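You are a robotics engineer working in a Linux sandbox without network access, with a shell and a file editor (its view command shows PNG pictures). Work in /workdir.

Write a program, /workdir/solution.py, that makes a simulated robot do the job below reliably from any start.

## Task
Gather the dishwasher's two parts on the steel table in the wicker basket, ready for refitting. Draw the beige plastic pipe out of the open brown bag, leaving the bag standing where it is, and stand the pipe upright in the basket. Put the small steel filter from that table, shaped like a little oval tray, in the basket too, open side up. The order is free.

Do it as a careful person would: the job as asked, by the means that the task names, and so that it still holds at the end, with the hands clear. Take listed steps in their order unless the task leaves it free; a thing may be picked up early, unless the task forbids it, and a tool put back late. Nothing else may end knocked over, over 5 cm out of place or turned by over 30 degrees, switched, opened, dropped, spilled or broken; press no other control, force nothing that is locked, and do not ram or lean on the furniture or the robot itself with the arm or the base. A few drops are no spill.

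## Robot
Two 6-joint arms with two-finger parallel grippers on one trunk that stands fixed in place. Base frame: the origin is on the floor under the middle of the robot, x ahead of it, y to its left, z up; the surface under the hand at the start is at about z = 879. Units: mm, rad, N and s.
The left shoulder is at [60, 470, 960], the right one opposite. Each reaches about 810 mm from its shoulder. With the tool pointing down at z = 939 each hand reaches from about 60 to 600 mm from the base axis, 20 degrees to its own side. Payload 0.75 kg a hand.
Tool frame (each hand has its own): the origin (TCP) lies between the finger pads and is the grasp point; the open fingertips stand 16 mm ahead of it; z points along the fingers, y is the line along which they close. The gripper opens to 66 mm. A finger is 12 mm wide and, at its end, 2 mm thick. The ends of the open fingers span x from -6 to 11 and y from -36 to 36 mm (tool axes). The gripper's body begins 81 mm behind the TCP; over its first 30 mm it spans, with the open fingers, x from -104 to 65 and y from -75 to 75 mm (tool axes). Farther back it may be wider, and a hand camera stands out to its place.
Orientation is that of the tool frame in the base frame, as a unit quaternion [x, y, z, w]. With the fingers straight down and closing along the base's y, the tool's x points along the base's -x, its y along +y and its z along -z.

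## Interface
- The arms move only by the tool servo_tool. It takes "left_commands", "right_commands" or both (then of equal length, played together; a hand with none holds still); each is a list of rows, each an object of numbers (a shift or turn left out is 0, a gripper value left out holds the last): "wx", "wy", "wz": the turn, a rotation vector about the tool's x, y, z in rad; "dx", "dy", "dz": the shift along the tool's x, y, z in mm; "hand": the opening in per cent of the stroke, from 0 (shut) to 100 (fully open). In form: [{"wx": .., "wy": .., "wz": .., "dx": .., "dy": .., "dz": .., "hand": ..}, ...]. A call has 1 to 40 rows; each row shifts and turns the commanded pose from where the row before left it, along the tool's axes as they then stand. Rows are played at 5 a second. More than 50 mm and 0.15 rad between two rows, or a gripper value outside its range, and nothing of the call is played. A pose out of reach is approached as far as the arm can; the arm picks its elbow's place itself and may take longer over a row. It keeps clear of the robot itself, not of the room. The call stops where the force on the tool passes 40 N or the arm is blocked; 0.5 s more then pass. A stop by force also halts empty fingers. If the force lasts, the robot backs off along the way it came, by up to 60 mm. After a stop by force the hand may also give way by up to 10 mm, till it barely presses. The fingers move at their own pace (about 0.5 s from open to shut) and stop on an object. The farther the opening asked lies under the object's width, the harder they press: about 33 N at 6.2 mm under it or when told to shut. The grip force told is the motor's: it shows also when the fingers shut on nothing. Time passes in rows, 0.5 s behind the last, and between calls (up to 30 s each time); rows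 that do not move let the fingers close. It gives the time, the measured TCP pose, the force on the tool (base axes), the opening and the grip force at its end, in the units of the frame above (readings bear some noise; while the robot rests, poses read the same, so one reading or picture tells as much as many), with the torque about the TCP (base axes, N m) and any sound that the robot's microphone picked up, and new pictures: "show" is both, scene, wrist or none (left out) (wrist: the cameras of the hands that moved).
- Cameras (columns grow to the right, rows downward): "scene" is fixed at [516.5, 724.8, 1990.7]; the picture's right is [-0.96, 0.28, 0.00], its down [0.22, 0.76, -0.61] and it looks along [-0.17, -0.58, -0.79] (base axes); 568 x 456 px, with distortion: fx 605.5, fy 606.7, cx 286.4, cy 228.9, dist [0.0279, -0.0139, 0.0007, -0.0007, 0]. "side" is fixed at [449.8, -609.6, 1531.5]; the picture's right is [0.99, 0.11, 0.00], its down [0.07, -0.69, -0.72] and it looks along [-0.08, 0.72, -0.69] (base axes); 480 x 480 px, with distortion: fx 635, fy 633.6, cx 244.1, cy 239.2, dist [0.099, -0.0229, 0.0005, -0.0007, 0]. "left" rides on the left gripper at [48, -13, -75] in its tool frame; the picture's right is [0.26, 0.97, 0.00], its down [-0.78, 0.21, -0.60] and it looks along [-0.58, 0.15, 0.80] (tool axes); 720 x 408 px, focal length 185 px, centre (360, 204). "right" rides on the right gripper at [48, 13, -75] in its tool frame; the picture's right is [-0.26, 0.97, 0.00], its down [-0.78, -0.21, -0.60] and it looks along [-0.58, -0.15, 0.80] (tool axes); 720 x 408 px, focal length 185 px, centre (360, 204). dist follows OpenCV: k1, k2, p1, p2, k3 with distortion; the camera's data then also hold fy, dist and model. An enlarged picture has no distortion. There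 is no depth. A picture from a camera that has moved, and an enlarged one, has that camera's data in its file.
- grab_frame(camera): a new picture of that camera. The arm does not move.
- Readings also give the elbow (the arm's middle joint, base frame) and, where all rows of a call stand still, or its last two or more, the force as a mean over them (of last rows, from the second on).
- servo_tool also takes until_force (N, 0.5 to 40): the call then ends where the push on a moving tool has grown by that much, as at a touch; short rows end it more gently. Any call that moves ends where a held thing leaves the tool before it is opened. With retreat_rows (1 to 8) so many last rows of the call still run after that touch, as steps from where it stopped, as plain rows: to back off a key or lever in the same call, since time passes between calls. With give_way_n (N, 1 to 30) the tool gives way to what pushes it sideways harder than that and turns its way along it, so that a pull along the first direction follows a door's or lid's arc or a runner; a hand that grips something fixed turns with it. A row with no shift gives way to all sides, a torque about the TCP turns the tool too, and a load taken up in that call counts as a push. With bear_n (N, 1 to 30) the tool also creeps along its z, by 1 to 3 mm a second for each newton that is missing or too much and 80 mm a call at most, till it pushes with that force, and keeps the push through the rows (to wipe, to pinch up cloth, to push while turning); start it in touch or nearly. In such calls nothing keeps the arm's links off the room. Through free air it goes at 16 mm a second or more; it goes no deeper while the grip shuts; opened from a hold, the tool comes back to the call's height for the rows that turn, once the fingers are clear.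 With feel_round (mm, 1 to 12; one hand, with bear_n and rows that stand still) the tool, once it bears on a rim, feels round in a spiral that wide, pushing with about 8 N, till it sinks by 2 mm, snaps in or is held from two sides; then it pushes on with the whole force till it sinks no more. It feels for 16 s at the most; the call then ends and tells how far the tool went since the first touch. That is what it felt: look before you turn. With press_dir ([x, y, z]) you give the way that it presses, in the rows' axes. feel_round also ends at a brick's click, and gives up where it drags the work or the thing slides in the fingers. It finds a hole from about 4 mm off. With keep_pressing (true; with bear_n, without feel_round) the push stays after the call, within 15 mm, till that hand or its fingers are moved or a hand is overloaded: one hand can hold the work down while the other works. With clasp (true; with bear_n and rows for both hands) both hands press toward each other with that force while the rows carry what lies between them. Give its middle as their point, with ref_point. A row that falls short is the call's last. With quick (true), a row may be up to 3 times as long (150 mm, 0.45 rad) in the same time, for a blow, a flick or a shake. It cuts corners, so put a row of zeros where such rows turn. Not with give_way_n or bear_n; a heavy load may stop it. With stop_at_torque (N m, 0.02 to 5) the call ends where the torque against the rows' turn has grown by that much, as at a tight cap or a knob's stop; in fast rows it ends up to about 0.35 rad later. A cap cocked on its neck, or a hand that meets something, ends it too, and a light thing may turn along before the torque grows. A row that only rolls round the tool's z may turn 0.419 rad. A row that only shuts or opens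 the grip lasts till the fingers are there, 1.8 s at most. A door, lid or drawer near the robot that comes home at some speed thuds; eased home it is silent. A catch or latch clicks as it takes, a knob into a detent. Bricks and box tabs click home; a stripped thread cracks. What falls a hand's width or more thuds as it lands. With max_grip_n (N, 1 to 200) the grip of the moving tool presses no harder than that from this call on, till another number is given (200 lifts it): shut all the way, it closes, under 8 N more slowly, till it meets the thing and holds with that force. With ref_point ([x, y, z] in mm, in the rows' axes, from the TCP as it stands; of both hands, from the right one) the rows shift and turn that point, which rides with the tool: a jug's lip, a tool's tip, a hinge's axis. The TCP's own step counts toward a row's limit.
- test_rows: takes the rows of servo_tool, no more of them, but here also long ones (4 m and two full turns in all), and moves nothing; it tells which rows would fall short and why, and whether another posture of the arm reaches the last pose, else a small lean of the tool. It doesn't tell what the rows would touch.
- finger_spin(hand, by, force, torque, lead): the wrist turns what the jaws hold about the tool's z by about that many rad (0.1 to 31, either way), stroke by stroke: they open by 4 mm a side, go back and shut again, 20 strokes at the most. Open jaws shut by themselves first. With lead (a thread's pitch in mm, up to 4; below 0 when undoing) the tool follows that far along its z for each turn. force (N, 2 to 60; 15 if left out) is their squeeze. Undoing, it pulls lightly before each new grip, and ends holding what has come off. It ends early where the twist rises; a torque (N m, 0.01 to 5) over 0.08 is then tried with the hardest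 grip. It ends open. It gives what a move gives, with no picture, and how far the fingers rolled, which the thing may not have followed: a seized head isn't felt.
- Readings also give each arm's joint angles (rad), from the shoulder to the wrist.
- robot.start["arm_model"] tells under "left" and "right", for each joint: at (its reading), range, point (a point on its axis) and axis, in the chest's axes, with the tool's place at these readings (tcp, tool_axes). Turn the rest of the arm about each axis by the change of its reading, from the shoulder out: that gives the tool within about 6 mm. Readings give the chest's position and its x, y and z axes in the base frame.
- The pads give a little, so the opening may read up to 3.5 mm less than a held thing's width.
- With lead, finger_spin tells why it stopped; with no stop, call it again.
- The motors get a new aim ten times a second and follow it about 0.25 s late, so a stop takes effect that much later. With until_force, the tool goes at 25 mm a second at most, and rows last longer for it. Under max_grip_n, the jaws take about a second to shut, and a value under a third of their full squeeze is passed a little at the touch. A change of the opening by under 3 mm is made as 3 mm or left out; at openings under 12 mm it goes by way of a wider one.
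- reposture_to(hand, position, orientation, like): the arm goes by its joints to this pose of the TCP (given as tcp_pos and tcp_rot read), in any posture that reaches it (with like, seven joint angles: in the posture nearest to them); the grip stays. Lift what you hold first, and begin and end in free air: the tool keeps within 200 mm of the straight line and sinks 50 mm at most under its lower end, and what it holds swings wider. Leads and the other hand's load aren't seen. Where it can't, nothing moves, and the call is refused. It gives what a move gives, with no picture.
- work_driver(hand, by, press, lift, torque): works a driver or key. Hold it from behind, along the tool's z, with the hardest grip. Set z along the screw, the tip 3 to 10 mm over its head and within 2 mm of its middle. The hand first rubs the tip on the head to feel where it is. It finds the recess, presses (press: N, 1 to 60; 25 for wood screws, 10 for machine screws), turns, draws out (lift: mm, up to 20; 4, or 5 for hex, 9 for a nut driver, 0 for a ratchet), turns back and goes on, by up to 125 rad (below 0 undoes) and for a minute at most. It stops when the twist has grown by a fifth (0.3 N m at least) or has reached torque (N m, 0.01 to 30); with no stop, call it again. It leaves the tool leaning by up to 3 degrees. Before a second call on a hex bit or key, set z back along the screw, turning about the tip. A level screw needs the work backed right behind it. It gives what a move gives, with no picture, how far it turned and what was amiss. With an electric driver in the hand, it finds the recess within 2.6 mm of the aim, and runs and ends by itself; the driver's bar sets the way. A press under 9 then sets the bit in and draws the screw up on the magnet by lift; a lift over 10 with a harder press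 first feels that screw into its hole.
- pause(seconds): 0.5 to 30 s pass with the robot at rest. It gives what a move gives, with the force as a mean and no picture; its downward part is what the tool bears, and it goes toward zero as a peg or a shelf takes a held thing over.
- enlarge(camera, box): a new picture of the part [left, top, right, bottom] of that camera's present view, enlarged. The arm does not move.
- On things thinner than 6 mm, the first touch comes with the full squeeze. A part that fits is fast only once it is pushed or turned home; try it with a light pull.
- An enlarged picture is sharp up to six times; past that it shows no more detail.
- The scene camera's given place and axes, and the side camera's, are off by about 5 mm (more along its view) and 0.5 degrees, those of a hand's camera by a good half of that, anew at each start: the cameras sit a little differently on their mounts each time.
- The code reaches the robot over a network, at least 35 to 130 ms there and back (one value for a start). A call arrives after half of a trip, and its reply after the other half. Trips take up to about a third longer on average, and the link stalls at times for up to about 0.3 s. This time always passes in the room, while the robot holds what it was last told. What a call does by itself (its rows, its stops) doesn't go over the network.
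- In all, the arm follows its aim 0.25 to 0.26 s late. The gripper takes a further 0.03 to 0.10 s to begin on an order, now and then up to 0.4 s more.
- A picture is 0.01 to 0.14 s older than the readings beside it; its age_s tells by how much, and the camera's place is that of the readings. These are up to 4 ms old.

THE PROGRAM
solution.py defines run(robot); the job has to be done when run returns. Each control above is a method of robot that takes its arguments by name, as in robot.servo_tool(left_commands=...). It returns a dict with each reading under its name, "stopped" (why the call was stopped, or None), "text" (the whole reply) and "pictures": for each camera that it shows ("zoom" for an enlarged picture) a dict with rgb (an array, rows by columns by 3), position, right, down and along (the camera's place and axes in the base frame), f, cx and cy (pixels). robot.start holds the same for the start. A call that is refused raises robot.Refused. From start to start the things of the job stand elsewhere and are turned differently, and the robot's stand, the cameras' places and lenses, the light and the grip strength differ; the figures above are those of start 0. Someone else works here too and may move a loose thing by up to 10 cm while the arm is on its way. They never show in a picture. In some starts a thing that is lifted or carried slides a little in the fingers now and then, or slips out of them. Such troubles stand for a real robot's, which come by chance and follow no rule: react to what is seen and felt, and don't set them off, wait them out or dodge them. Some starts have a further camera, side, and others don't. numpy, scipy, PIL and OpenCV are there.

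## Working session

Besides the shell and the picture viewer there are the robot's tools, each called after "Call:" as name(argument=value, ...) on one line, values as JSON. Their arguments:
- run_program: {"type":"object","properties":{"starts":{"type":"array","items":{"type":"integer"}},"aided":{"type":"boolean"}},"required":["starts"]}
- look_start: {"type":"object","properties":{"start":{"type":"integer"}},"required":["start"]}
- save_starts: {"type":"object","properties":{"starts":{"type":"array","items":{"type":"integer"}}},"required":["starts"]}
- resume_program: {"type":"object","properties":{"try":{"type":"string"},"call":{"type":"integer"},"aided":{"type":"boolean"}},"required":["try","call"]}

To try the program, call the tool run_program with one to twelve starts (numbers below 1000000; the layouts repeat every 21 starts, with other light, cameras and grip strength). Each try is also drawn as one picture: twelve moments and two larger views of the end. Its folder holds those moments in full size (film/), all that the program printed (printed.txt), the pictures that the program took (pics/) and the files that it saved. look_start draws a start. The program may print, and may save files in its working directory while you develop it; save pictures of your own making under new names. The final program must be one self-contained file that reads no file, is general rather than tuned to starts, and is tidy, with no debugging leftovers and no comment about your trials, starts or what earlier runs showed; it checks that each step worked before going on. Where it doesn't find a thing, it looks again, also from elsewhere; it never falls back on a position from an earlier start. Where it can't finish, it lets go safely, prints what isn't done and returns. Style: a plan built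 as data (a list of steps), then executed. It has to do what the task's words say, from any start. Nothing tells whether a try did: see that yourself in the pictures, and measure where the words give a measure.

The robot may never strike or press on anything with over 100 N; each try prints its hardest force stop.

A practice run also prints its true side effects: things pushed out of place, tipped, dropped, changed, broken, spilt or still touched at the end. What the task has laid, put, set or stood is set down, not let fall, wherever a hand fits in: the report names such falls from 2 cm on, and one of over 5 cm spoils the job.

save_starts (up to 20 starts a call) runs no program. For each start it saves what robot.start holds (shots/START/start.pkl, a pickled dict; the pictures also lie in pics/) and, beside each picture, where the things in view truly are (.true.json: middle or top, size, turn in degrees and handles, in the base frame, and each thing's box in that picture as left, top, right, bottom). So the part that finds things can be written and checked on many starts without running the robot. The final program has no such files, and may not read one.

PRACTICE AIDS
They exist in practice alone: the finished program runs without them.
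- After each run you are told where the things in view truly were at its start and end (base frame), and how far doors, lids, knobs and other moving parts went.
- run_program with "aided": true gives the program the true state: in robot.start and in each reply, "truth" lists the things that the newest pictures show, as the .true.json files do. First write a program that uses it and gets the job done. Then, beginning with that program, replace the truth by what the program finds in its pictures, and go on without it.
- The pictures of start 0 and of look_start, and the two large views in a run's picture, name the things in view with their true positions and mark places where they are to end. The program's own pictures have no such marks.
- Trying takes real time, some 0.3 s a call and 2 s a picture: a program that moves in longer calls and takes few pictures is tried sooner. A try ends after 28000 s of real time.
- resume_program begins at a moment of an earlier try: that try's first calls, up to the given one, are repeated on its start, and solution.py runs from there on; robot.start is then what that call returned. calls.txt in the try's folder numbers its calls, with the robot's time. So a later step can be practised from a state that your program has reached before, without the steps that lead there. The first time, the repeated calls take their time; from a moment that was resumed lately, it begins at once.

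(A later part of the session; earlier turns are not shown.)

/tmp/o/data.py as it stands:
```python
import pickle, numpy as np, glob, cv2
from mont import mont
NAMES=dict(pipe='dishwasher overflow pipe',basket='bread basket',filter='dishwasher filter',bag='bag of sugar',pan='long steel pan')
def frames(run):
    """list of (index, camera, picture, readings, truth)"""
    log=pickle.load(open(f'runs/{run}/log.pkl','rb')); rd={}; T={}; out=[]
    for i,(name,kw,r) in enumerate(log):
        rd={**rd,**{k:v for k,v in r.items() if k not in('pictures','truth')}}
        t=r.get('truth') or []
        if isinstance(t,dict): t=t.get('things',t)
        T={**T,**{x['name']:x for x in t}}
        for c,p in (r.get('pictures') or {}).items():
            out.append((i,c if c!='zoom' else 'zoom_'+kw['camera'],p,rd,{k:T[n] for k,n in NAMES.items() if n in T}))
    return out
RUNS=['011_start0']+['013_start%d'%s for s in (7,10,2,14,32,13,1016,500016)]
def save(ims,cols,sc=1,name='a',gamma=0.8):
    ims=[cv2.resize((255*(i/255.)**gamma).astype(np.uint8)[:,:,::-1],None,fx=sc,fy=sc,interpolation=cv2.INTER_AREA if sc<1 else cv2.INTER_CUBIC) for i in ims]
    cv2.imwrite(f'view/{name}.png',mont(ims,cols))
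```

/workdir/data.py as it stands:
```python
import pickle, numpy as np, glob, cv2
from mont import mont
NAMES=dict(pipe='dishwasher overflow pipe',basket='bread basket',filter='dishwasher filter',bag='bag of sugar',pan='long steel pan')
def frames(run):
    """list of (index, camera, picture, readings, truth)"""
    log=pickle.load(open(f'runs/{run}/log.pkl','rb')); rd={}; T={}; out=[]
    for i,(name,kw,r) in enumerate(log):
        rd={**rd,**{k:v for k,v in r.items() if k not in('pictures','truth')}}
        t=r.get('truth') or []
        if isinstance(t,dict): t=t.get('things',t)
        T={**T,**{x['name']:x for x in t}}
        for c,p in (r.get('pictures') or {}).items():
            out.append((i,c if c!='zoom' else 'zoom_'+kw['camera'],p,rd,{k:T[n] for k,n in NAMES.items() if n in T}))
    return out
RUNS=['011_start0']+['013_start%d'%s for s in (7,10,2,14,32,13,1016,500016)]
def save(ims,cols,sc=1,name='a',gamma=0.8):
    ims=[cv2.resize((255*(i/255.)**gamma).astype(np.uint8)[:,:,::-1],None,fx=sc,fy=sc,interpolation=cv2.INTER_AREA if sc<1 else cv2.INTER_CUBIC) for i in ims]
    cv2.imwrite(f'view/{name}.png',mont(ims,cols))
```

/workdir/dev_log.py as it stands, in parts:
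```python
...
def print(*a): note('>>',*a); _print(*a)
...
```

```bash
cd /workdir && cat src/e_arm.py && cat src/d_plan.py && cat src/a_head.py
```

```text
# ---------------------------------------------------------------- moving an arm

class Arm(Linkage):
    """Moves one arm along joint paths and makes up for its sag and friction."""

    def __init__(self, robot, hand, readings):
        super().__init__(hand)
        self.robot, self.readings = robot, readings
        self.goal = self.command = self.joints
        self.learned = np.zeros((2, 6))
        self.levelled = False
        self.load = self.taken_at = None

    @property
    def joints(self):
        return np.delete(self.readings[self.hand + "_joint angles"], 2)

    @property
    def tool(self):
        return self.pose(self.joints)

    @property
    def opening(self):
        return self.readings[self.hand + "_width"]

    @property
    def held(self):
        return self.tool @ self.load.inverse()

    def correct(self, view, offset):
        """The hand, and with it this view from it, truly lies that much farther on."""
        self.shift, view.camera = self.shift + offset, view.camera.moved(offset)

    def lead(self, q, direction=0):
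        """How far each joint's command must lead for the joint to arrive at q, moving that way."""
        tool, wrist, _ = self.chain(q)
        lever = np.hypot(*((tool.pos + wrist) / 2 - self.shoulder)[:2])
        down, up = self.learned + 1e-3 * np.array([[-3, -10 - 0.072 * lever, -18, -4, -8, -5], [3, -5, 5, 4, 4, 5]])
        return (up + down) / 2 + direction * (up - down) / 2

    def take_in(self, reply, steered=True):
        """Note a reply; False if the arm did not end where it was sent."""
        self.readings.update(reply)
        followed = steered and not reply["stopped"] and "short" not in reply["text"]
        if not followed:
            self.goal, self.command = self.joints, self.joints + self.lead(self.joints)
        if self.load is not None and ("left the tool" in (reply["stopped"] or "") or self.opening < 0.6):
            self.load = None
            raise Setback(f"the load slipped out of the {self.hand} hand")
        return followed

    def play(self, commands, opening=None, **options):
        """Send joint commands as rows of the tool."""
        rows = []
        for command in commands:
            step = self.chain(self.command)[0].inverse() @ self.chain(command)[0]
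            count = int(max(np.linalg.norm(step.pos) / 40, Rotation.from_matrix(step.rot).magnitude() / 0.13)) + 1
            poses = self.chain(np.linspace(self.command, command, count + 1))[0]
            steps = Pose(poses.pos[:-1], poses.rot[:-1]).inverse() @ Pose(poses.pos[1:], poses.rot[1:])
            for values in np.c_[steps.pos, Rotation.from_matrix(steps.rot).as_rotvec()].tolist():
                rows.append(dict(zip(("dx", "dy", "dz", "wx", "wy", "wz"), values)))
            self.command = command
        if opening is not None:
            rows[0]["hand"] = 100.0 * opening / FULL_OPENING
        return all(self.take_in(self.robot.servo_tool(**{self.hand + "_commands": rows[first:first + 40]}, **options))
                   for first in range(0, len(rows), 40))

    def trace(self, path):
        """Follow a list of joint angles and come to rest at the last."""
        commands, last = [], self.joints
        for q in path:
            direction = np.sign(q - last) * (np.abs(q - last) > 0.0015)
            last = np.where(direction != 0, q, last)
            if not commands:
                commands.append(self.joints + self.lead(q, direction))
            commands.append(q + self.lead(q, direction))
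        self.goal = q
        if not self.play(commands + [commands[-1]] * 2 + [q + self.lead(q)]):
            return False
        miss = 0.7 * np.clip(q - self.joints, -0.015, 0.015)
        self.learned = 0.8 * self.learned + [miss * (direction < 0), miss * (direction > 0)]
        return True

    def line(self, target, step):
        """Joint angles along the straight line to a pose of the tool."""
        start = self.pose(self.goal)
        spin = Rotation.from_matrix(start.rot.T @ target.rot).as_rotvec()
        count = int(max(np.linalg.norm(target.pos - start.pos) / step, np.linalg.norm(spin) / 0.1)) + 1
        share = np.linspace(0, 1, count + 1)[1:, None]
        path, spare = self.solve(Pose(start.pos + share * (target.pos - start.pos),
                                      start.rot @ Rotation.from_rotvec(share * spin).as_matrix()))
        if spare[-1] < -6 or np.abs(np.diff(path, axis=0, prepend=self.goal[None])).max() > 1.5:
            raise Setback(f"a place is out of the {self.hand} arm's reach")
        return path

    def move(self, target, step=25.0, within=8.0, arrivals=3):
        """Take the tool to a pose. Friction alone can set off a force stop, so go on while there is headway."""
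        nearest, fruitless = np.inf, 0
        while fruitless < 4:
            arrivals -= self.trace(self.line(target, step))
            off = self.tool.inverse() @ target
            miss = max(np.linalg.norm(off.pos), 50 * Rotation.from_matrix(off.rot).magnitude())
            if miss < within or (miss < 12 and (arrivals <= 0 or fruitless >= 2)):
                return
            fruitless = 0 if miss < nearest - 2 else fruitless + 1
            nearest, step = min(nearest, miss), min(step, 8.0)
        raise Setback(f"the {self.hand} arm is held up")

    def swing(self, q):
        """Go by the joints to a posture."""
        for _ in range(6):
            command = q + self.lead(q)
            tool = self.chain(command)[0]
            try:
                reply = self.robot.reposture_to(
                    hand=self.hand, position=tool.pos.tolist(), like=np.insert(command, 2, 0.0).tolist(),
                    orientation=Rotation.from_matrix(tool.rot).as_quat().tolist())
                self.goal, self.command = q, command
                arrived = self.take_in(reply)
            except self.robot.Refused:
                arrived = False
            if not arrived:
                count = int(np.abs(q - self.goal).max() / 0.04) + 1
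                arrived = self.trace(np.linspace(self.goal, q, count + 1)[1:])
            if arrived and np.abs(self.joints - q).max() < 0.15:
                return
        raise Setback(f"the {self.hand} arm is held up")

    def travel(self, target, step=25.0):
        """Take the tool through free air to a pose; by the joints, if no straight line leads there."""
        try:
            self.line(target, step)
        except Setback:
            self.swing(self.solve(target)[0])
        self.move(target, step, within=5)

    def touch_down(self, lowest):
        """Sink, pressing lightly, until the load rests on something; False if nothing is met above that height."""
        for _ in range(10):
            height = self.tool.pos[2]
            reply = self.robot.servo_tool(**{self.hand + "_commands": [{"dx": 0.0}] * 12}, bear_n=2.0,
                                          press_dir=(-UP @ self.tool.rot).tolist())
            self.take_in(reply, steered=False)
            resting = self.tool.pos[2] > height - 5 and not reply["stopped"]
            if resting or self.tool.pos[2] < lowest:
                break
        self.swing(self.joints)  # Ends the push, which would make the hand sag once it opens.
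        return resting

    def set_fingers(self, opening, force=None):
        self.play([self.command] * 4, opening, **({"max_grip_n": force} if force else {}))


# ---------------------------------------------------------------- choosing grips and places
# A grip is the tool's pose in the frame of the thing that it holds.

PINCH_DEPTH, PINCH_OPENING, RELEASE_OPENING = 9.0, 33.0, 20.0
DRAW_OUT, OVER_RIM, STAND_OFF, PIPE_REACH = BAG.height + 20.0, BASKET.height + 20.0, 65.0, 785.0


def filter_grip(quarter, side, pitch, bank=0.0):
    """The tool heads along a wall of the filter, with that wall between its fingers."""
    across = (FILTER.length if quarter % 2 else FILTER.width) / 2 - 1.5
    heading = quarter * np.pi / 2
    return Pose(turn("Z", heading) @ [0.0, side * across, -PINCH_DEPTH], turn("ZX", heading, bank) @ aim(0.0, pitch))


def filter_placement(arm, basket, grip, x, y, swing, lean):
    """Pose of the held filter on the basket's floor, leaning a little if that helps the reach."""
    spot = in_basket(basket, FILTER, x, y)
    closing = np.arctan2(-grip.rot[..., 0, 1], grip.rot[..., 1, 1])
    return Pose(spot + UP * (np.abs(np.sin(lean)) * 38)[..., None],
                turn("ZYZ", arm.bearing(spot) + swing, -lean, -closing))


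def placement_margin(arm, basket, grip, obstacles, x, y, swing, lean):
    """How safely the filter goes down there, and how much room it leaves where the other arm can stand the pipe."""
    pose = filter_placement(arm, basket, grip, x, y, swing, lean)
    tool = pose @ grip
    spots = in_basket(basket, FILTER, *np.mgrid[-80:81:16, -45:46:15].reshape(2, -1))
    good = np.minimum(wall_gap(basket, spots) - PIPE.corner,
                      2 * (PIPE_REACH - np.linalg.norm(spots - Linkage("right").shoulder + 140 * UP, axis=1)))
    room = np.minimum(good, FILTER.across(Pose(pose.pos[:, None], pose.rot), spots) - PIPE.corner).max(-1)
    return soft_min(arm.ease(tool), arm.clearance(tool, RELEASE_OPENING, obstacles), room,
                    wall_gap(basket, pose.carry(FILTER.ring(16))).min(-1)) - 5 * (lean / 0.25)**2


def plan_filter_grip(arm, tray, basket, obstacles, tried):
    """Quarter, side, pitch and bank of a grip that suits both taking and placing the filter; rather a wall untried."""
    options = []
    for quarter in range(4):
        swing = wrapped(tray.yaw + quarter * np.pi / 2 - arm.bearing(tray.pos))
        for side in (-1, 1) if abs(swing) < 2.0 else ():
            def score(rows):
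                pitch, bank = rows[:, :2].T
                tool = tray @ filter_grip(quarter, side, pitch, bank)
                take = soft_min(arm.ease(tool), arm.clearance(tool, PINCH_OPENING, obstacles) - 3)
                put = placement_margin(arm, basket, filter_grip(quarter, side, pitch), obstacles, *rows[:, 2:].T)
                awkward = 3 * (pitch - 1.35)**2 + 4 * (bank / 0.15)**2 + 3 * (quarter % 2) + swing**2
                return soft_min(take, put, 100 * (pitch - 0.55), 24) - awkward
            row, value = maximise(score, [1.1, 0, 0, 0, 0, 0], [0.25, 0.08, 30, 15, 0.4, 0.1], rounds=12)
            options.append((value - 3 * tried.count((quarter, side)), quarter, side, *row[:2]))
    return max(options)[1:]


def plan_filter_place(arm, grip, basket, obstacles):
    """Pose in which to set the held filter down."""
    row, _ = max((maximise(lambda rows: placement_margin(arm, basket, grip, obstacles, *rows.T),
                           [x, 0, 0, 0], [25, 18, 0.5, 0.1]) for x in (-35, 35)), key=lambda option: option[1])
    return filter_placement(arm, basket, grip, *row)


def pipe_grip(pitch):
    """The tool holds the cap from the side, with its camera on top, as low as the bag's rim allows."""
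    return Pose(vector(0.0, 0.0, -np.interp(pitch, [0.0, 0.3], [8.0, 15.0])), aim(0.0, pitch, np.pi))


def at_pipe(arm, cap, swing, grip):
    """Tool pose for an upright pipe, heading by `swing` off the line from the shoulder."""
    return Pose(cap, turn("Z", arm.bearing(cap) + swing)) @ grip


def backed_off(tool, distance=STAND_OFF, rise=15.0):
    return tool.moved(-distance * tool.rot[..., 2] + rise * UP)


def pipe_margin(arm, tool, rise, obstacles, tight=0.0):
    """How safely the hand gets to this pose from the side and rises from it, its wrist twisted one way only."""
    poses = (tool, backed_off(tool), tool.moved(rise * UP))
    gripping = np.minimum(*(arm.clearance(tool, opening, obstacles) for opening in (FULL_OPENING, PIPE.width)))
    return soft_min(*map(arm.ease, poses), -100 * arm.solve(tool)[0][..., 3], gripping + tight,
                    *(arm.clearance(pose, FULL_OPENING, obstacles) for pose in poses[1:]))


def standing_margin(arm, grip, basket, tray, obstacles, x, y, swing):
    """How safely the pipe goes down at this spot of the basket."""
    cap = in_basket(basket, PIPE, x, y)
    free = wall_gap(basket, cap) if tray is None else np.minimum(wall_gap(basket, cap), FILTER.across(tray, cap) - 4)
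    tool = at_pipe(arm, cap, swing, grip)
    return soft_min(free - PIPE.corner, pipe_margin(arm, tool, OVER_RIM + 5, obstacles), 30) - 2 * swing**2


def best_of_both_ends(score, centre, spread):
    """The best row, whose first number lies along the basket, searched for from both its ends."""
    return max((maximise(score, [x, *centre], [15, *spread], tries=72) for x in (-70, 70)),
               key=lambda option: option[1])[0]


def plan_pipe_take(arm, cap, basket, tray, obstacles):
    """Tool pose at the cap, at a pitch that also suits standing the pipe in the basket."""
    def score(rows):
        swing, pitch = rows[:, 3:].T
        take = pipe_margin(arm, at_pipe(arm, cap, swing, pipe_grip(pitch)), DRAW_OUT, obstacles, tight=10.0)
        put = standing_margin(arm, pipe_grip(pitch), basket, tray, obstacles, *rows[:, :3].T)
        return soft_min(take - 2 * swing**2, put) - 4 * (pitch - 0.5)**2
    swing, pitch = best_of_both_ends(score, [0, -0.3, -0.3, 0.3], [25, 0.2, 0.2, 0.15])[3:]
    return at_pipe(arm, cap, swing, pipe_grip(pitch))


def plan_pipe_place(arm, grip, basket, tray, obstacles):
    """Tool pose at which the held pipe stands upright on the basket's floor."""
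    x, y, swing = best_of_both_ends(lambda rows: standing_margin(arm, grip, basket, tray, obstacles, *rows.T),
                                    [0, -0.3], [25, 0.2])
    return at_pipe(arm, in_basket(basket, PIPE, x, y), swing, grip)


def plan_outlook(arm, start, stand, obstacles):
    """A posture, close to that for standing the pipe, to which the empty hand can safely swing for a look."""
    def score(rows):
        tool = backed_off(stand, rows[:, :1], rows[:, 1:])
        q = arm.solve(tool)[0]
        way = arm.clearance(arm.pose(np.linspace(start, q, 7)[1:]), FULL_OPENING, obstacles).min(0)
        return (soft_min(way, arm.ease(tool) + 15, 20 - 100 * q[:, 3], 30)
                - 0.08 * np.linalg.norm(rows - [75, 45], axis=1))
    return arm.solve(backed_off(stand, *maximise(score, [75, 60], [20, 25], tries=48, rounds=6)[0]))[0]


def plan_detour(arm, start, end, grip, bag):
    """A pose as high as the start, from which the held pipe can sink to the end without brushing the bag."""
    def via(rows):
        return end.moved(vector(rows[..., 0], rows[..., 1], start.pos[2] - end.pos[2]))

    def score(rows):
        gap = BAG.across(bag, foot(via(rows) @ grip.inverse())) - PIPE.corner
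        return soft_min(gap, 25 + 4 * arm.solve(via(rows))[1], 35) - 0.1 * np.linalg.norm(rows, axis=1)
    return via(maximise(score, [0, 0], [25, 25], tries=72)[0])


"""Gather the dishwasher's filter and overflow pipe in the wicker basket.

The left hand pinches the filter by a wall and sets it down in the basket. The
right hand then takes the pipe by its cap, draws it straight out of the bag and
stands it beside the filter. Units: mm, rad, N; places are in the base frame.
"""
from contextlib import suppress
from copy import copy
from dataclasses import dataclass
from functools import lru_cache
from itertools import tee
from typing import Callable

import cv2
import numpy as np
from scipy.spatial.transform import Rotation

UP = np.array([0.0, 0.0, 1.0])
TABLE = 879.0


class Setback(Exception):
    """A step did not work as planned."""


# ---------------------------------------------------------------- helpers

def soft_min(*margins):
    """Smooth minimum of margins given in mm."""
    return -5.0 * np.logaddexp.reduce(-np.array(np.broadcast_arrays(*margins)) / 5.0)


def maximise(score, centre, spread, tries=120, rounds=10):
    """Cross-entropy search for the row of parameters with the highest score."""
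    rng = np.random.default_rng(0)
    best, top = np.array(centre, float), -np.inf
    mean, cov = best, np.diag(np.square(spread))
    for _ in range(rounds):
        rows = np.vstack([best, rng.multivariate_normal(mean, cov, tries, method="svd")])
        values = score(rows)
        order = np.argsort(-values)[:tries // 6]
        best, top = rows[order[0]], values[order[0]]
        step = rows[order] - mean
        cov = 0.25 * cov + 0.75 * step.T @ step / len(step)
        mean = rows[order].mean(0)
    return best, top


def turn(axes, *angles):
    """Rotation matrices for successive turns about the named moving axes."""
    angles = np.stack(np.broadcast_arrays(*angles), -1)
    matrices = Rotation.from_euler(axes, angles.reshape(-1, len(axes))).as_matrix()
    return matrices.reshape(angles.shape[:-1] + (3, 3))


def unit(vectors):
    return vectors / (np.linalg.norm(vectors, axis=-1, keepdims=True) + 1e-9)


def wrapped(angle):
    return (angle + np.pi) % (2 * np.pi) - np.pi


def vector(x, y, z):
    return np.stack(np.broadcast_arrays(x, y, z), -1).astype(float)


@dataclass
class Pose:
    """A place and an orientation, or a batch of them."""
    pos: np.ndarray
    rot: np.ndarray

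    def __matmul__(self, other):
        return Pose(self.pos + (self.rot @ other.pos[..., None])[..., 0], self.rot @ other.rot)

    def inverse(self):
        back = np.swapaxes(self.rot, -1, -2)
        return Pose(-(back @ self.pos[..., None])[..., 0], back)

    def carry(self, points):
        """Points given in this frame, in the frame that the pose is given in."""
        return points @ np.swapaxes(self.rot, -1, -2) + self.pos[..., None, :]

    def moved(self, shift):
        return Pose(self.pos + shift, self.rot)

    @property
    def yaw(self):
        return np.arctan2(self.rot[..., 1, 0], self.rot[..., 0, 0])

    @property
    def tilt(self):
        return np.arccos(np.clip(self.rot[..., 2, 2], -1, 1))

    def righted(self):
        return Pose(self.pos, turn("Z", self.yaw))


def upright(x, y, z, yaw=0.0):
    return Pose(vector(x, y, z), turn("Z", yaw))
```

```bash
cd /workdir && ls runs/033_start945001 runs/033_start945001/film runs/033_start945001/pics && cut -c1-220 runs/033_start945001/calls.txt | head -60
```

```text
runs/033_start945001:
calls.txt
film
film.png
pics
printed.txt
solution.py

runs/033_start945001/film:
00_0s.png
01_11s.png
02_24s.png
03_31s.png
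04_44s.png
05_55s.png
06_65s.png
07_78s.png
08_93s.png
09_99s.png
10_114s.png
11_123s.png

runs/033_start945001/pics:
000_left.json
000_left.png
000_right.json
000_right.png
000_scene.json
000_scene.png
000_side.json
000_side.png
008_zoom.json
008_zoom.png
011_left.json
011_left.png
013_left.json
013_left.png
017_left.json
017_left.png
019_left.json
019_left.png
030_zoom.json
030_zoom.png
031_zoom.json
031_zoom.png
032_zoom.json
032_zoom.png
040_right.json
040_right.png
042_right.json
042_right.png
045_right.json
045_right.png
047_right.json
047_right.png
050_right.json
050_right.png
052_right.json
052_right.png
056_right.json
056_right.png
060_right.json
060_right.png
061_zoom.json
061_zoom.png
069_right.json
069_right.png
074_right.json
074_right.png
081_zoom.json
081_zoom.png
082_zoom.json
082_zoom.png
083_zoom.json
083_zoom.png
1 2.4 s reposture_to
2 5.3 s reposture_to
3 7.4 s reposture_to
4 8.6 s reposture_to
5 10.9 s reposture_to
6 11.1 s enlarge
7 16.3 s reposture_to
8 16.4 s grab_frame
9 20.7 s reposture_to
10 20.8 s grab_frame
11 24.1 s servo_tool
12 26.2 s servo_tool
13 26.4 s grab_frame
14 28.2 s servo_tool
15 28.4 s grab_frame
16 30.8 s servo_tool
17 33.0 s servo_tool
18 36.3 s servo_tool
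19 39.4 s servo_tool
20 41.2 s servo_tool
21 43.5 s reposture_to
22 45.9 s reposture_to
23 46.0 s enlarge
24 48.0 s enlarge
25 49.2 s enlarge
26 54.6 s reposture_to
27 57.5 s reposture_to
28 59.7 s reposture_to
29 61.1 s servo_tool
30 61.3 s grab_frame
31 63.9 s reposture_to
32 64.0 s grab_frame
33 65.5 s reposture_to
34 65.8 s grab_frame
35 69.8 s servo_tool
36 69.9 s grab_frame
37 72.3 s servo_tool
38 72.4 s grab_frame
39 74.7 s servo_tool
40 74.8 s grab_frame
41 77.5 s servo_tool
42 82.3 s servo_tool
43 82.5 s grab_frame
44 87.2 s servo_tool
45 89.8 s servo_tool
46 90.0 s grab_frame
47 90.6 s enlarge
48 93.1 s servo_tool
49 96.0 s servo_tool
50 99.0 s servo_tool
51 102.0 s servo_tool
52 102.8 s reposture_to
53 103.0 s grab_frame
54 105.6 s servo_tool
55 108.1 s servo_tool
56 110.9 s servo_tool
57 111.0 s grab_frame
58 113.7 s servo_tool
59 115.8 s reposture_to
60 118.7 s reposture_to
```

View /workdir/runs/033_start945001/film.png

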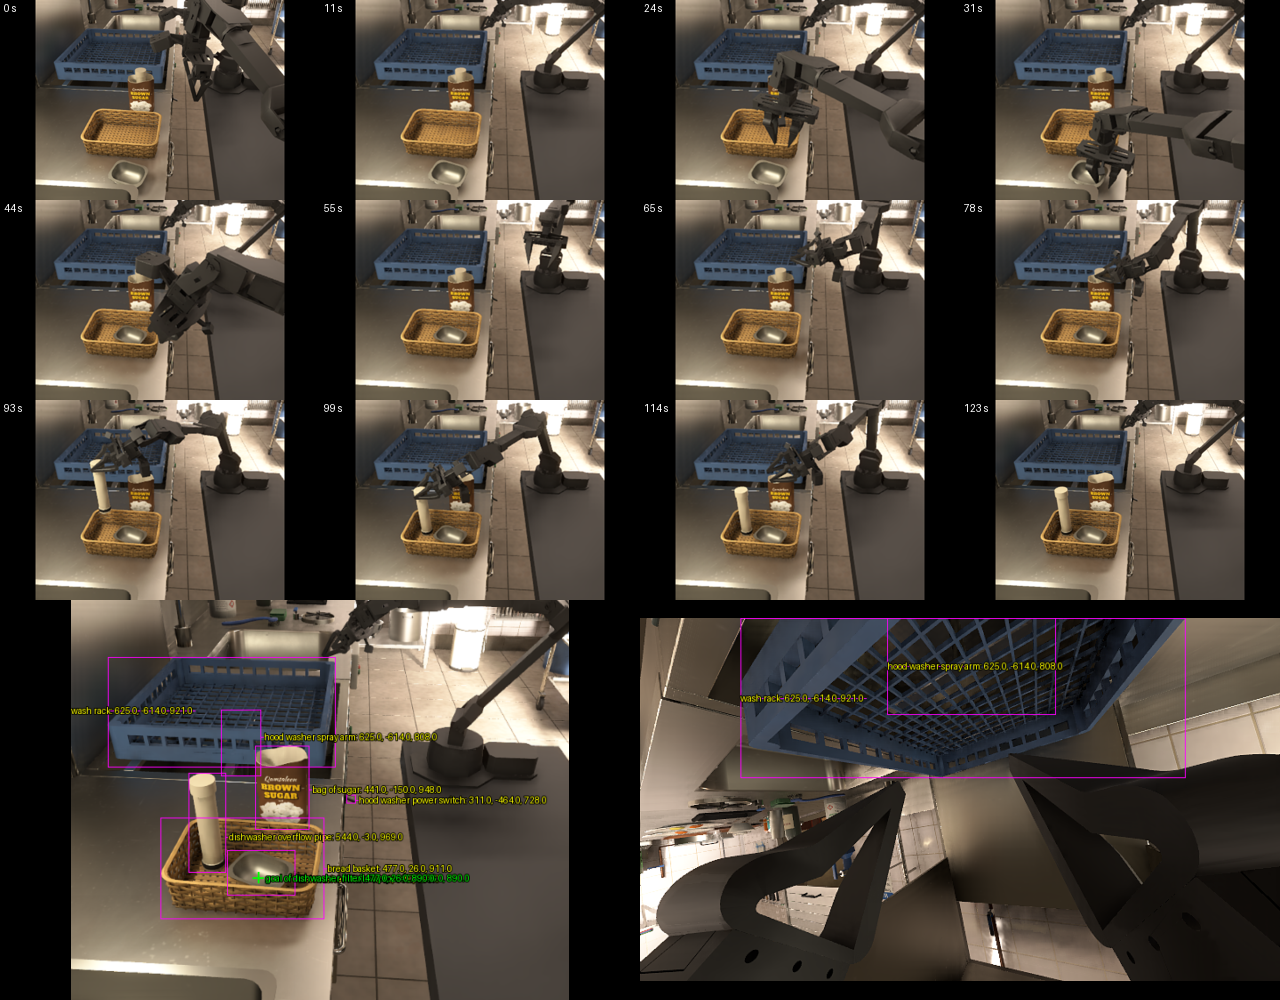

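View /workdir/runs/033_start945001/pics/019_left.png

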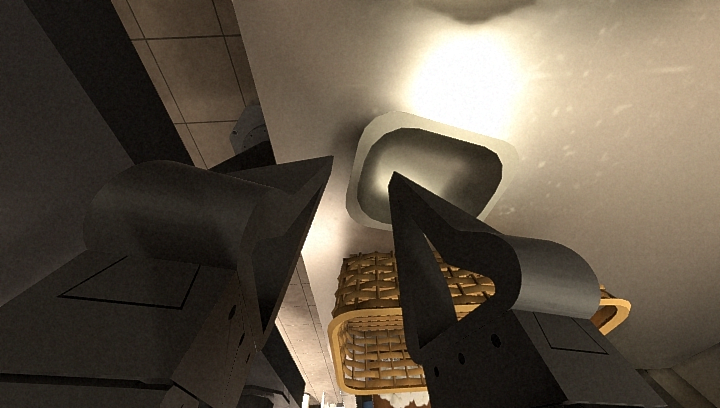

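```bash
cd /workdir && cat build.sh && cat > solution.py <<'EOF'
from PIL import Image
def run(robot):
    s = robot.start
    print(s.get("text"))
    for cam in ("left",):
        p = robot.grab_frame(camera=cam)["pictures"][cam]
        Image.fromarray(p["rgb"]).save(f"probe_{cam}.png")
    p = robot.enlarge(camera="side", box=[120, 60, 400, 340])["pictures"]["zoom"]
    Image.fromarray(p["rgb"]).save("probe_side.png")
EOF
```

```text
#!/bin/bash
cat src/a_head.py src/b_kin.py src/c_room.py src/d_plan.py src/e_arm.py src/f_vis.py src/g_job.py > solution.py
if [ "$1" != final ]; then echo "DROP_SIDE=${1:-False}" >> solution.py; cat dev_log.py >> solution.py; fi
python3 -c "import ast;ast.parse(open('solution.py').read())" && wc -l solution.py
```

Call:
resume_program(try="033_start945001", call=19)

```text
start 945001: the program ran to its end; ended at 40 s after 2 calls; force stops 0; side effects: dw filter was dropped, not set down; dishwasher filter was let fall 9 cm into its place; picture: runs/034_start945001/film.png
truly, at the start (base frame, mm): dishwasher overflow pipe middle [441.0, -150.0, 968.0], turned 180.0 degrees; bread basket middle [477.0, 26.0, 911.0], turned -2.0 degrees; dishwasher filter middle [434.0, 189.0, 895.0], turned 164.0 degrees; bag of sugar middle [441.0, -150.0, 948.0], turned 180.0 degrees; long steel pan middle [550.0, 368.0, 929.0], turned -180.0 degrees
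truly, at the end (base frame, mm): dishwasher overflow pipe middle [441.0, -150.0, 968.0], turned 180.0 degrees; bread basket middle [477.0, 26.0, 911.0], turned -2.0 degrees; dishwasher filter middle [454.0, 39.0, 899.0], turned 157.0 degrees; bag of sugar middle [441.0, -150.0, 948.0], turned 180.0 degrees; spoon drawer middle [510.0, -2.0, 758.0], slid to 0.0 (shut 0.0, open 384.0); wash rack middle [625.0, -614.0, 921.0], turned -90.0 degrees; long steel pan middle [550.0, 368.0, 929.0], turned -180.0 degrees; hood washer spray arm middle [625.0, -614.0, 808.0], turned to 0.0 degrees (shut 0.0, open 360.0); hood washer overflow pipe middle [391.0, -364.0, 720.0], turned -180.0 degrees
truly, parts that move: spoon drawer slides from 0 (shut) to 384 (open) mm: 0 at the start, 0 to 0 on the way, 0 at the end; hood washer spray arm turns from 0 (shut) to 360 (open) degrees: 0 at the start, 0 to 0 on the way, 0 at the end; hood washer power switch turns from 0 (shut) to 50 (open) degrees: -0 at the start, -0 to -0 on the way, -0 at the end; ramekin drawer slides from 0 (shut) to 384 (open) mm: 0 at the start, 0 to 0 on the way, 0 at the end
time: 39.4
left_tcp_pos: [449.4, 44.2, 1016.7]
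left_tcp_rot: [0.778, 0.623, -0.031, 0.075]
left_wrist_force: [18.3, -19.6, 6.1]
left_torque: [0.32, 0.22, 0.04]
left_width: 0.0
left_grasp_force: 19.3
left_joint angles: [0.803, 0.862, 0.0, 0.358, 0.077, 1.777, -0.967]
left_elbow: [244.9, 278.1, 1109.9]
right_tcp_pos: [374.7, -567.1, 1091.4]
right_tcp_rot: [0.134, 0.896, -0.064, 0.419]
right_wrist_force: [2.7, -3.0, 5.6]
right_torque: [0.24, 0.42, 0.04]
right_width: 66.1
right_grasp_force: 0.1
right_joint angles: [-0.298, -0.611, 0.0, 2.251, -0.002, 0.625, -0.002]
right_elbow: [-58.0, -434.1, 1240.0]
left joints allow a turn about the tool's z of: [2.094, -4.014]
chest position: [0.0, 0.0, 960.1]
chest axes: [[1.0, 0.0, 0.0], [0.0, 1.0, 0.0], [0.0, 0.0, 1.0]]
heard: thud
stopped in row 10 (left hand): the held thing left the tool; the commanded pose is now the measured one
```

Call:
resume_program(try="033_start945001", call=18)

```text
start 945001: the program ran to its end; ended at 37 s after 2 calls; force stops 0; side effects: dw filter is still touched; picture: runs/035_start945001/film.png
truly, at the start (base frame, mm): dishwasher overflow pipe middle [441.0, -150.0, 968.0], turned 180.0 degrees; bread basket middle [477.0, 26.0, 911.0], turned -2.0 degrees; dishwasher filter middle [434.0, 189.0, 895.0], turned 164.0 degrees; bag of sugar middle [441.0, -150.0, 948.0], turned 180.0 degrees; long steel pan middle [550.0, 368.0, 929.0], turned -180.0 degrees
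truly, at the end (base frame, mm): dishwasher overflow pipe middle [441.0, -150.0, 968.0], turned 180.0 degrees; bread basket middle [477.0, 26.0, 911.0], turned -2.0 degrees; dishwasher filter middle [434.0, 190.0, 1021.0], turned 165.0 degrees; long steel pan middle [550.0, 368.0, 929.0], turned -180.0 degrees; wash rack middle [625.0, -614.0, 921.0], turned -90.0 degrees; soup spoon middle [500.0, 488.0, 884.0], turned -180.0 degrees; spoon drawer middle [510.0, -2.0, 758.0], slid to 0.0 (shut 0.0, open 384.0); bag of sugar middle [441.0, -150.0, 948.0], turned 180.0 degrees; fork middle [500.0, 538.0, 884.0], turned 180.0 degrees; ramekin drawer middle [510.0, 438.0, 758.0], slid to 0.0 (shut 0.0, open 384.0); hood washer spray arm middle [625.0, -614.0, 808.0], turned to 0.0 degrees (shut 0.0, open 360.0); hood washer power switch middle [311.0, -464.0, 728.0], turned to -0.0 degrees (shut 0.0, open 50.0); soup spoon middle [500.0, 588.0, 884.0], turned -180.0 degrees; hood washer overflow pipe middle [391.0, -364.0, 720.0], turned -180.0 degrees
truly, parts that move: spoon drawer slides from 0 (shut) to 384 (open) mm: 0 at the start, 0 to 0 on the way, 0 at the end; hood washer spray arm turns from 0 (shut) to 360 (open) degrees: 0 at the start, 0 to 0 on the way, 0 at the end; hood washer power switch turns from 0 (shut) to 50 (open) degrees: -0 at the start, -0 to -0 on the way, -0 at the end; ramekin drawer slides from 0 (shut) to 384 (open) mm: 0 at the start, 0 to 0 on the way, 0 at the end
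time: 36.3
left_tcp_pos: [389.7, 202.0, 1030.8]
left_tcp_rot: [0.813, 0.581, 0.014, -0.023]
left_wrist_force: [4.2, -4.7, 1.3]
left_torque: [0.02, 0.0, 0.03]
left_width: 2.2
left_grasp_force: 25.3
left_joint angles: [0.702, 0.251, 0.0, 1.339, -0.04, 1.59, -1.199]
left_elbow: [160.9, 385.1, 1235.9]
right_tcp_pos: [374.5, -566.8, 1090.9]
right_tcp_rot: [0.134, 0.896, -0.063, 0.419]
right_wrist_force: [5.1, -0.9, 0.4]
right_torque: [0.02, 0.03, 0.01]
right_width: 66.1
right_grasp_force: 0.1
right_joint angles: [-0.3, -0.611, 0.0, 2.251, 0.002, 0.628, -0.003]
right_elbow: [-58.0, -434.1, 1240.0]
left joints allow a turn about the tool's z of: [1.745, -4.189]
chest position: [0.0, 0.0, 960.1]
chest axes: [[1.0, 0.0, 0.0], [0.0, 1.0, 0.0], [0.0, 0.0, 1.0]]
```

```bash
cd /workdir && ./build.sh final && md5sum solution.py && cat slips.py && cat dev_log.py
```

```text
1375 solution.py
c81e2d0b720a6874c2160f9d0e15d446  solution.py
import pickle,sys,glob,numpy as np,re
from data import NAMES
for d in sorted(sum([glob.glob(f'runs/{p}*') for p in sys.argv[1:]],[])):
    try: log=pickle.load(open(d+'/log.pkl','rb'))
    except Exception: continue
    out=[]
    for i,(n,kw,r) in enumerate(log):
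        for hand in('left','right'):
            if kw and 'max_grip_n' in kw and hand+'_commands' in kw:
                w,f,z=r[hand+'_width'],r[hand+'_grasp_force'],r[hand+'_tcp_pos'][2]
                res='held'
                for n2,kw2,r2 in log[i+1:]:
                    if kw2 and hand+'_commands' in kw2 and 'hand' in kw2[hand+'_commands'][0]: break
                    if 'left the tool' in (r2.get('stopped') or '') or r2.get(hand+'_width',9)<.6:
                        res='SLIP dz %.0f'%(r2[hand+'_tcp_pos'][2]-z); break
                out.append('%s w%.1f f%.0f %s'%(hand[0],w,f,res))
    if any('SLIP' in o for o in out) or '024' in d: print(d[5:],' | '.join(out))


# ======== development harness (not part of the final program)
import pickle, time, traceback
np.set_printoptions(precision=2,suppress=True,linewidth=200)
NAMES=dict(pipe='dishwasher overflow pipe',basket='bread basket',filter='dishwasher filter',bag='bag of sugar',pan='long steel pan')
_out=[]
def note(*a): _out.append(' '.join(str(x) for x in a))
_print=print
def print(*a): note('>>',*a); _print(*a)
class Logger:
    def __init__(s,robot):
        s._r=robot; s.start=robot.start; s.Refused=robot.Refused
        if DROP_SIDE: s.start=dict(s.start,pictures={k:v for k,v in s.start['pictures'].items() if k!='side'})
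        s.log=[('start',None,robot.start)]; s.truth={}; s.t=0; s.note(robot.start)
    def note(s,r):
        t=r.get('truth') or []
        if isinstance(t,dict): t=t.get('things',t)
        s.truth.update({x['name']:x for x in t}); s.t=r.get('time',s.t)
    def __getattr__(s,name):
        def call(**kw):
            try: r=getattr(s._r,name)(**kw)
            except s.Refused as e:
                note('   REFUSED',name,e); raise
            s.log.append((name,kw,r)); s.note(r)
            if r.get('stopped') or 'short' in r['text']: note('   STOP',len(s.log)-1,name,(r.get('stopped') or r['text'][:400].replace('\n',' | '))[:100])
            return r
        return call
_marks=[]; _depth=[0]; _R=[None]
def _wrap(name):
    f=getattr(Thing,name)
    def g(self,view,*a,**k):
        _depth[0]+=1
        try: r=f(self,view,*a,**k)
        finally: _depth[0]-=1
        if not _depth[0]:
            R=_R[0]; i=[j for j,(n,kw,rep) in enumerate(R.log) if any(p is view.picture for p in (rep.get('pictures') or {}).values())]
            d='' if name=='find' else 'moved %s'%(r.pose.pos-a[0].pos).round(1)
            note('     %s %s #%s'%(name,self.name,i),'match %.2f share %.2f trust %.2f'%(r.match,r.share,r.trust),r.pose.pos.round(),'yaw %.0f tilt %.1f'%(np.degrees(r.pose.yaw),np.degrees(r.pose.tilt)),d)
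            _marks.append((i,self.name,r.pose.pos,r.pose.rot,view.camera.pos,view.camera.rot))
        return r
    setattr(Thing,name,g)
for _n in ('find','near','track'): _wrap(_n)
_held=held_pipe
def held_pipe(view,guess):
    r=_held(view,guess); R=_R[0]; i=[j for j,(n,kw,rep) in enumerate(R.log) if any(p is view.picture for p in (rep.get('pictures') or {}).values())]
    note('     held held #%s'%i,'match %.2f share %.2f'%(r.match,r.share),r.pose.pos.round(),'tilt %.1f'%np.degrees(r.pose.tilt),'moved',(r.pose.pos-guess.pos).round(1),'true tilt',R.truth.get(NAMES['pipe'],{}).get('tilt'))
    _marks.append((i,'pipe',r.pose.pos,r.pose.rot,view.camera.pos,view.camera.rot)); return r
_attempt=attempt
def attempt(name,action,job):
    R=job.robot; note('==',name,'#%d t%.1f'%(len(R.log),R.t)); ok=_attempt(name,action,job)
    for a in (job.left,job.right):
        if np.abs(a.joints-getattr(a,'_last',0)).max()>.02:
            note('   end',a.hand,a.tool.pos.round(),'w',a.opening,'shift',a.shift.round(),'skew',np.degrees(Rotation.from_matrix(a.skew).as_rotvec()).round(1),'load',None if a.load is None else (a.load.pos.round(1),'tilt %.1f'%np.degrees((a.tool@a.load.inverse()).tilt)))
        a._last=a.joints
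    if R.truth: note('   truth',*[(k,t['centre'],t['yaw'],t['tilt'],t['foot_top_z'][0]) for k,n in NAMES.items() if k!='pan' and n in R.truth for t in [R.truth[n]]])
    return ok
_run=run
def run(robot):
    R=_R[0]=Logger(robot); _out.clear(); _marks.clear()
    try: _run(R)
    except Exception: print(traceback.format_exc())
    finally:
        pickle.dump(R.log,open('log.pkl','wb')); pickle.dump(_marks,open('marks.pkl','wb')); open('notes.txt','w').write('\n'.join(_out)+'\n')
```

```bash
cd /workdir && ls runs/035_start945001 && python3 -c "
from PIL import Image
a=Image.open('runs/035_start945001/probe_left.png');b=Image.open('runs/035_start945001/probe_side.png')
b=b.resize((408,408))
m=Image.new('RGB',(a.width+408,408));m.paste(a,(0,0));m.paste(b,(a.width,0));m.save('view/probe945001.png')" && python3 slips.py 01 02 03
```

```text
calls.txt
film
film.png
pics
printed.txt
probe_left.png
probe_side.png
solution.py
013_start7 l w5.8 f20 held | r w37.1 f13 SLIP dz 45
016_start12 l w3.1 f20 held | r w35.9 f12 SLIP dz 63 | r w36.1 f12 SLIP dz 49 | r w35.9 f13 held
016_start15 l w3.4 f18 held | r w38.2 f14 SLIP dz 50 | r w37.9 f13 held
016_start19 l w3.3 f18 held | r w36.5 f14 SLIP dz 50 | r w36.3 f14 held
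020_start2101 l w3.2 f21 SLIP dz 72 | l w3.2 f21 held | r w36.2 f15 held
020_start2110 l w2.9 f25 held | r w48.6 f14 held | r w36.7 f15 SLIP dz 62 | r w37.4 f15 held
022_start2110 l w2.9 f25 held | r w36.7 f16 SLIP dz 72 | r w36.4 f15 held
023_start3002 l w3.4 f25 held | r w38.2 f14 SLIP dz 58 | r w37.7 f13 held
023_start3007 l w3.1 f20 held | r w36.9 f13 SLIP dz 54 | r w37.7 f12 held
024_start3012 l w2.7 f23 held | r w39.0 f14 held
024_start3013 l w3.6 f26 held | r w35.9 f13 SLIP dz 68 | r w35.9 f15 held
024_start3014 l w3.1 f25 held | r w38.0 f14 held
024_start3015 l w3.2 f21 SLIP dz 112 | l w3.2 f25 SLIP dz 76 | l w3.5 f25 held | r w38.4 f14 held
024_start3016 l w3.1 f19 held | r w38.2 f13 held
024_start3017 l w3.7 f21 held | r w38.8 f13 held
024_start3018 l w3.3 f20 held | r w37.0 f13 held
024_start3019 l w3.2 f22 held | r w37.5 f13 held
024_start3020 l w3.2 f20 SLIP dz 76 | l w3.2 f20 held | r w36.7 f13 held
024_start3021 l w3.4 f17 held | r w35.6 f13 SLIP dz 65 | r w35.6 f14 SLIP dz 62 | r w35.6 f15 SLIP dz 53 | r w35.3 f14 SLIP dz 78 | r w35.6 f14 held
031_start600019 l w2.8 f20 held | r w38.2 f12 SLIP dz 66 | r w38.5 f13 SLIP dz 59 | r w38.3 f12 SLIP dz 52 | r w38.8 f12 held
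032_start7 l w2.6 f19 held | r w35.7 f14 SLIP dz 75 | r w36.0 f14 held
```

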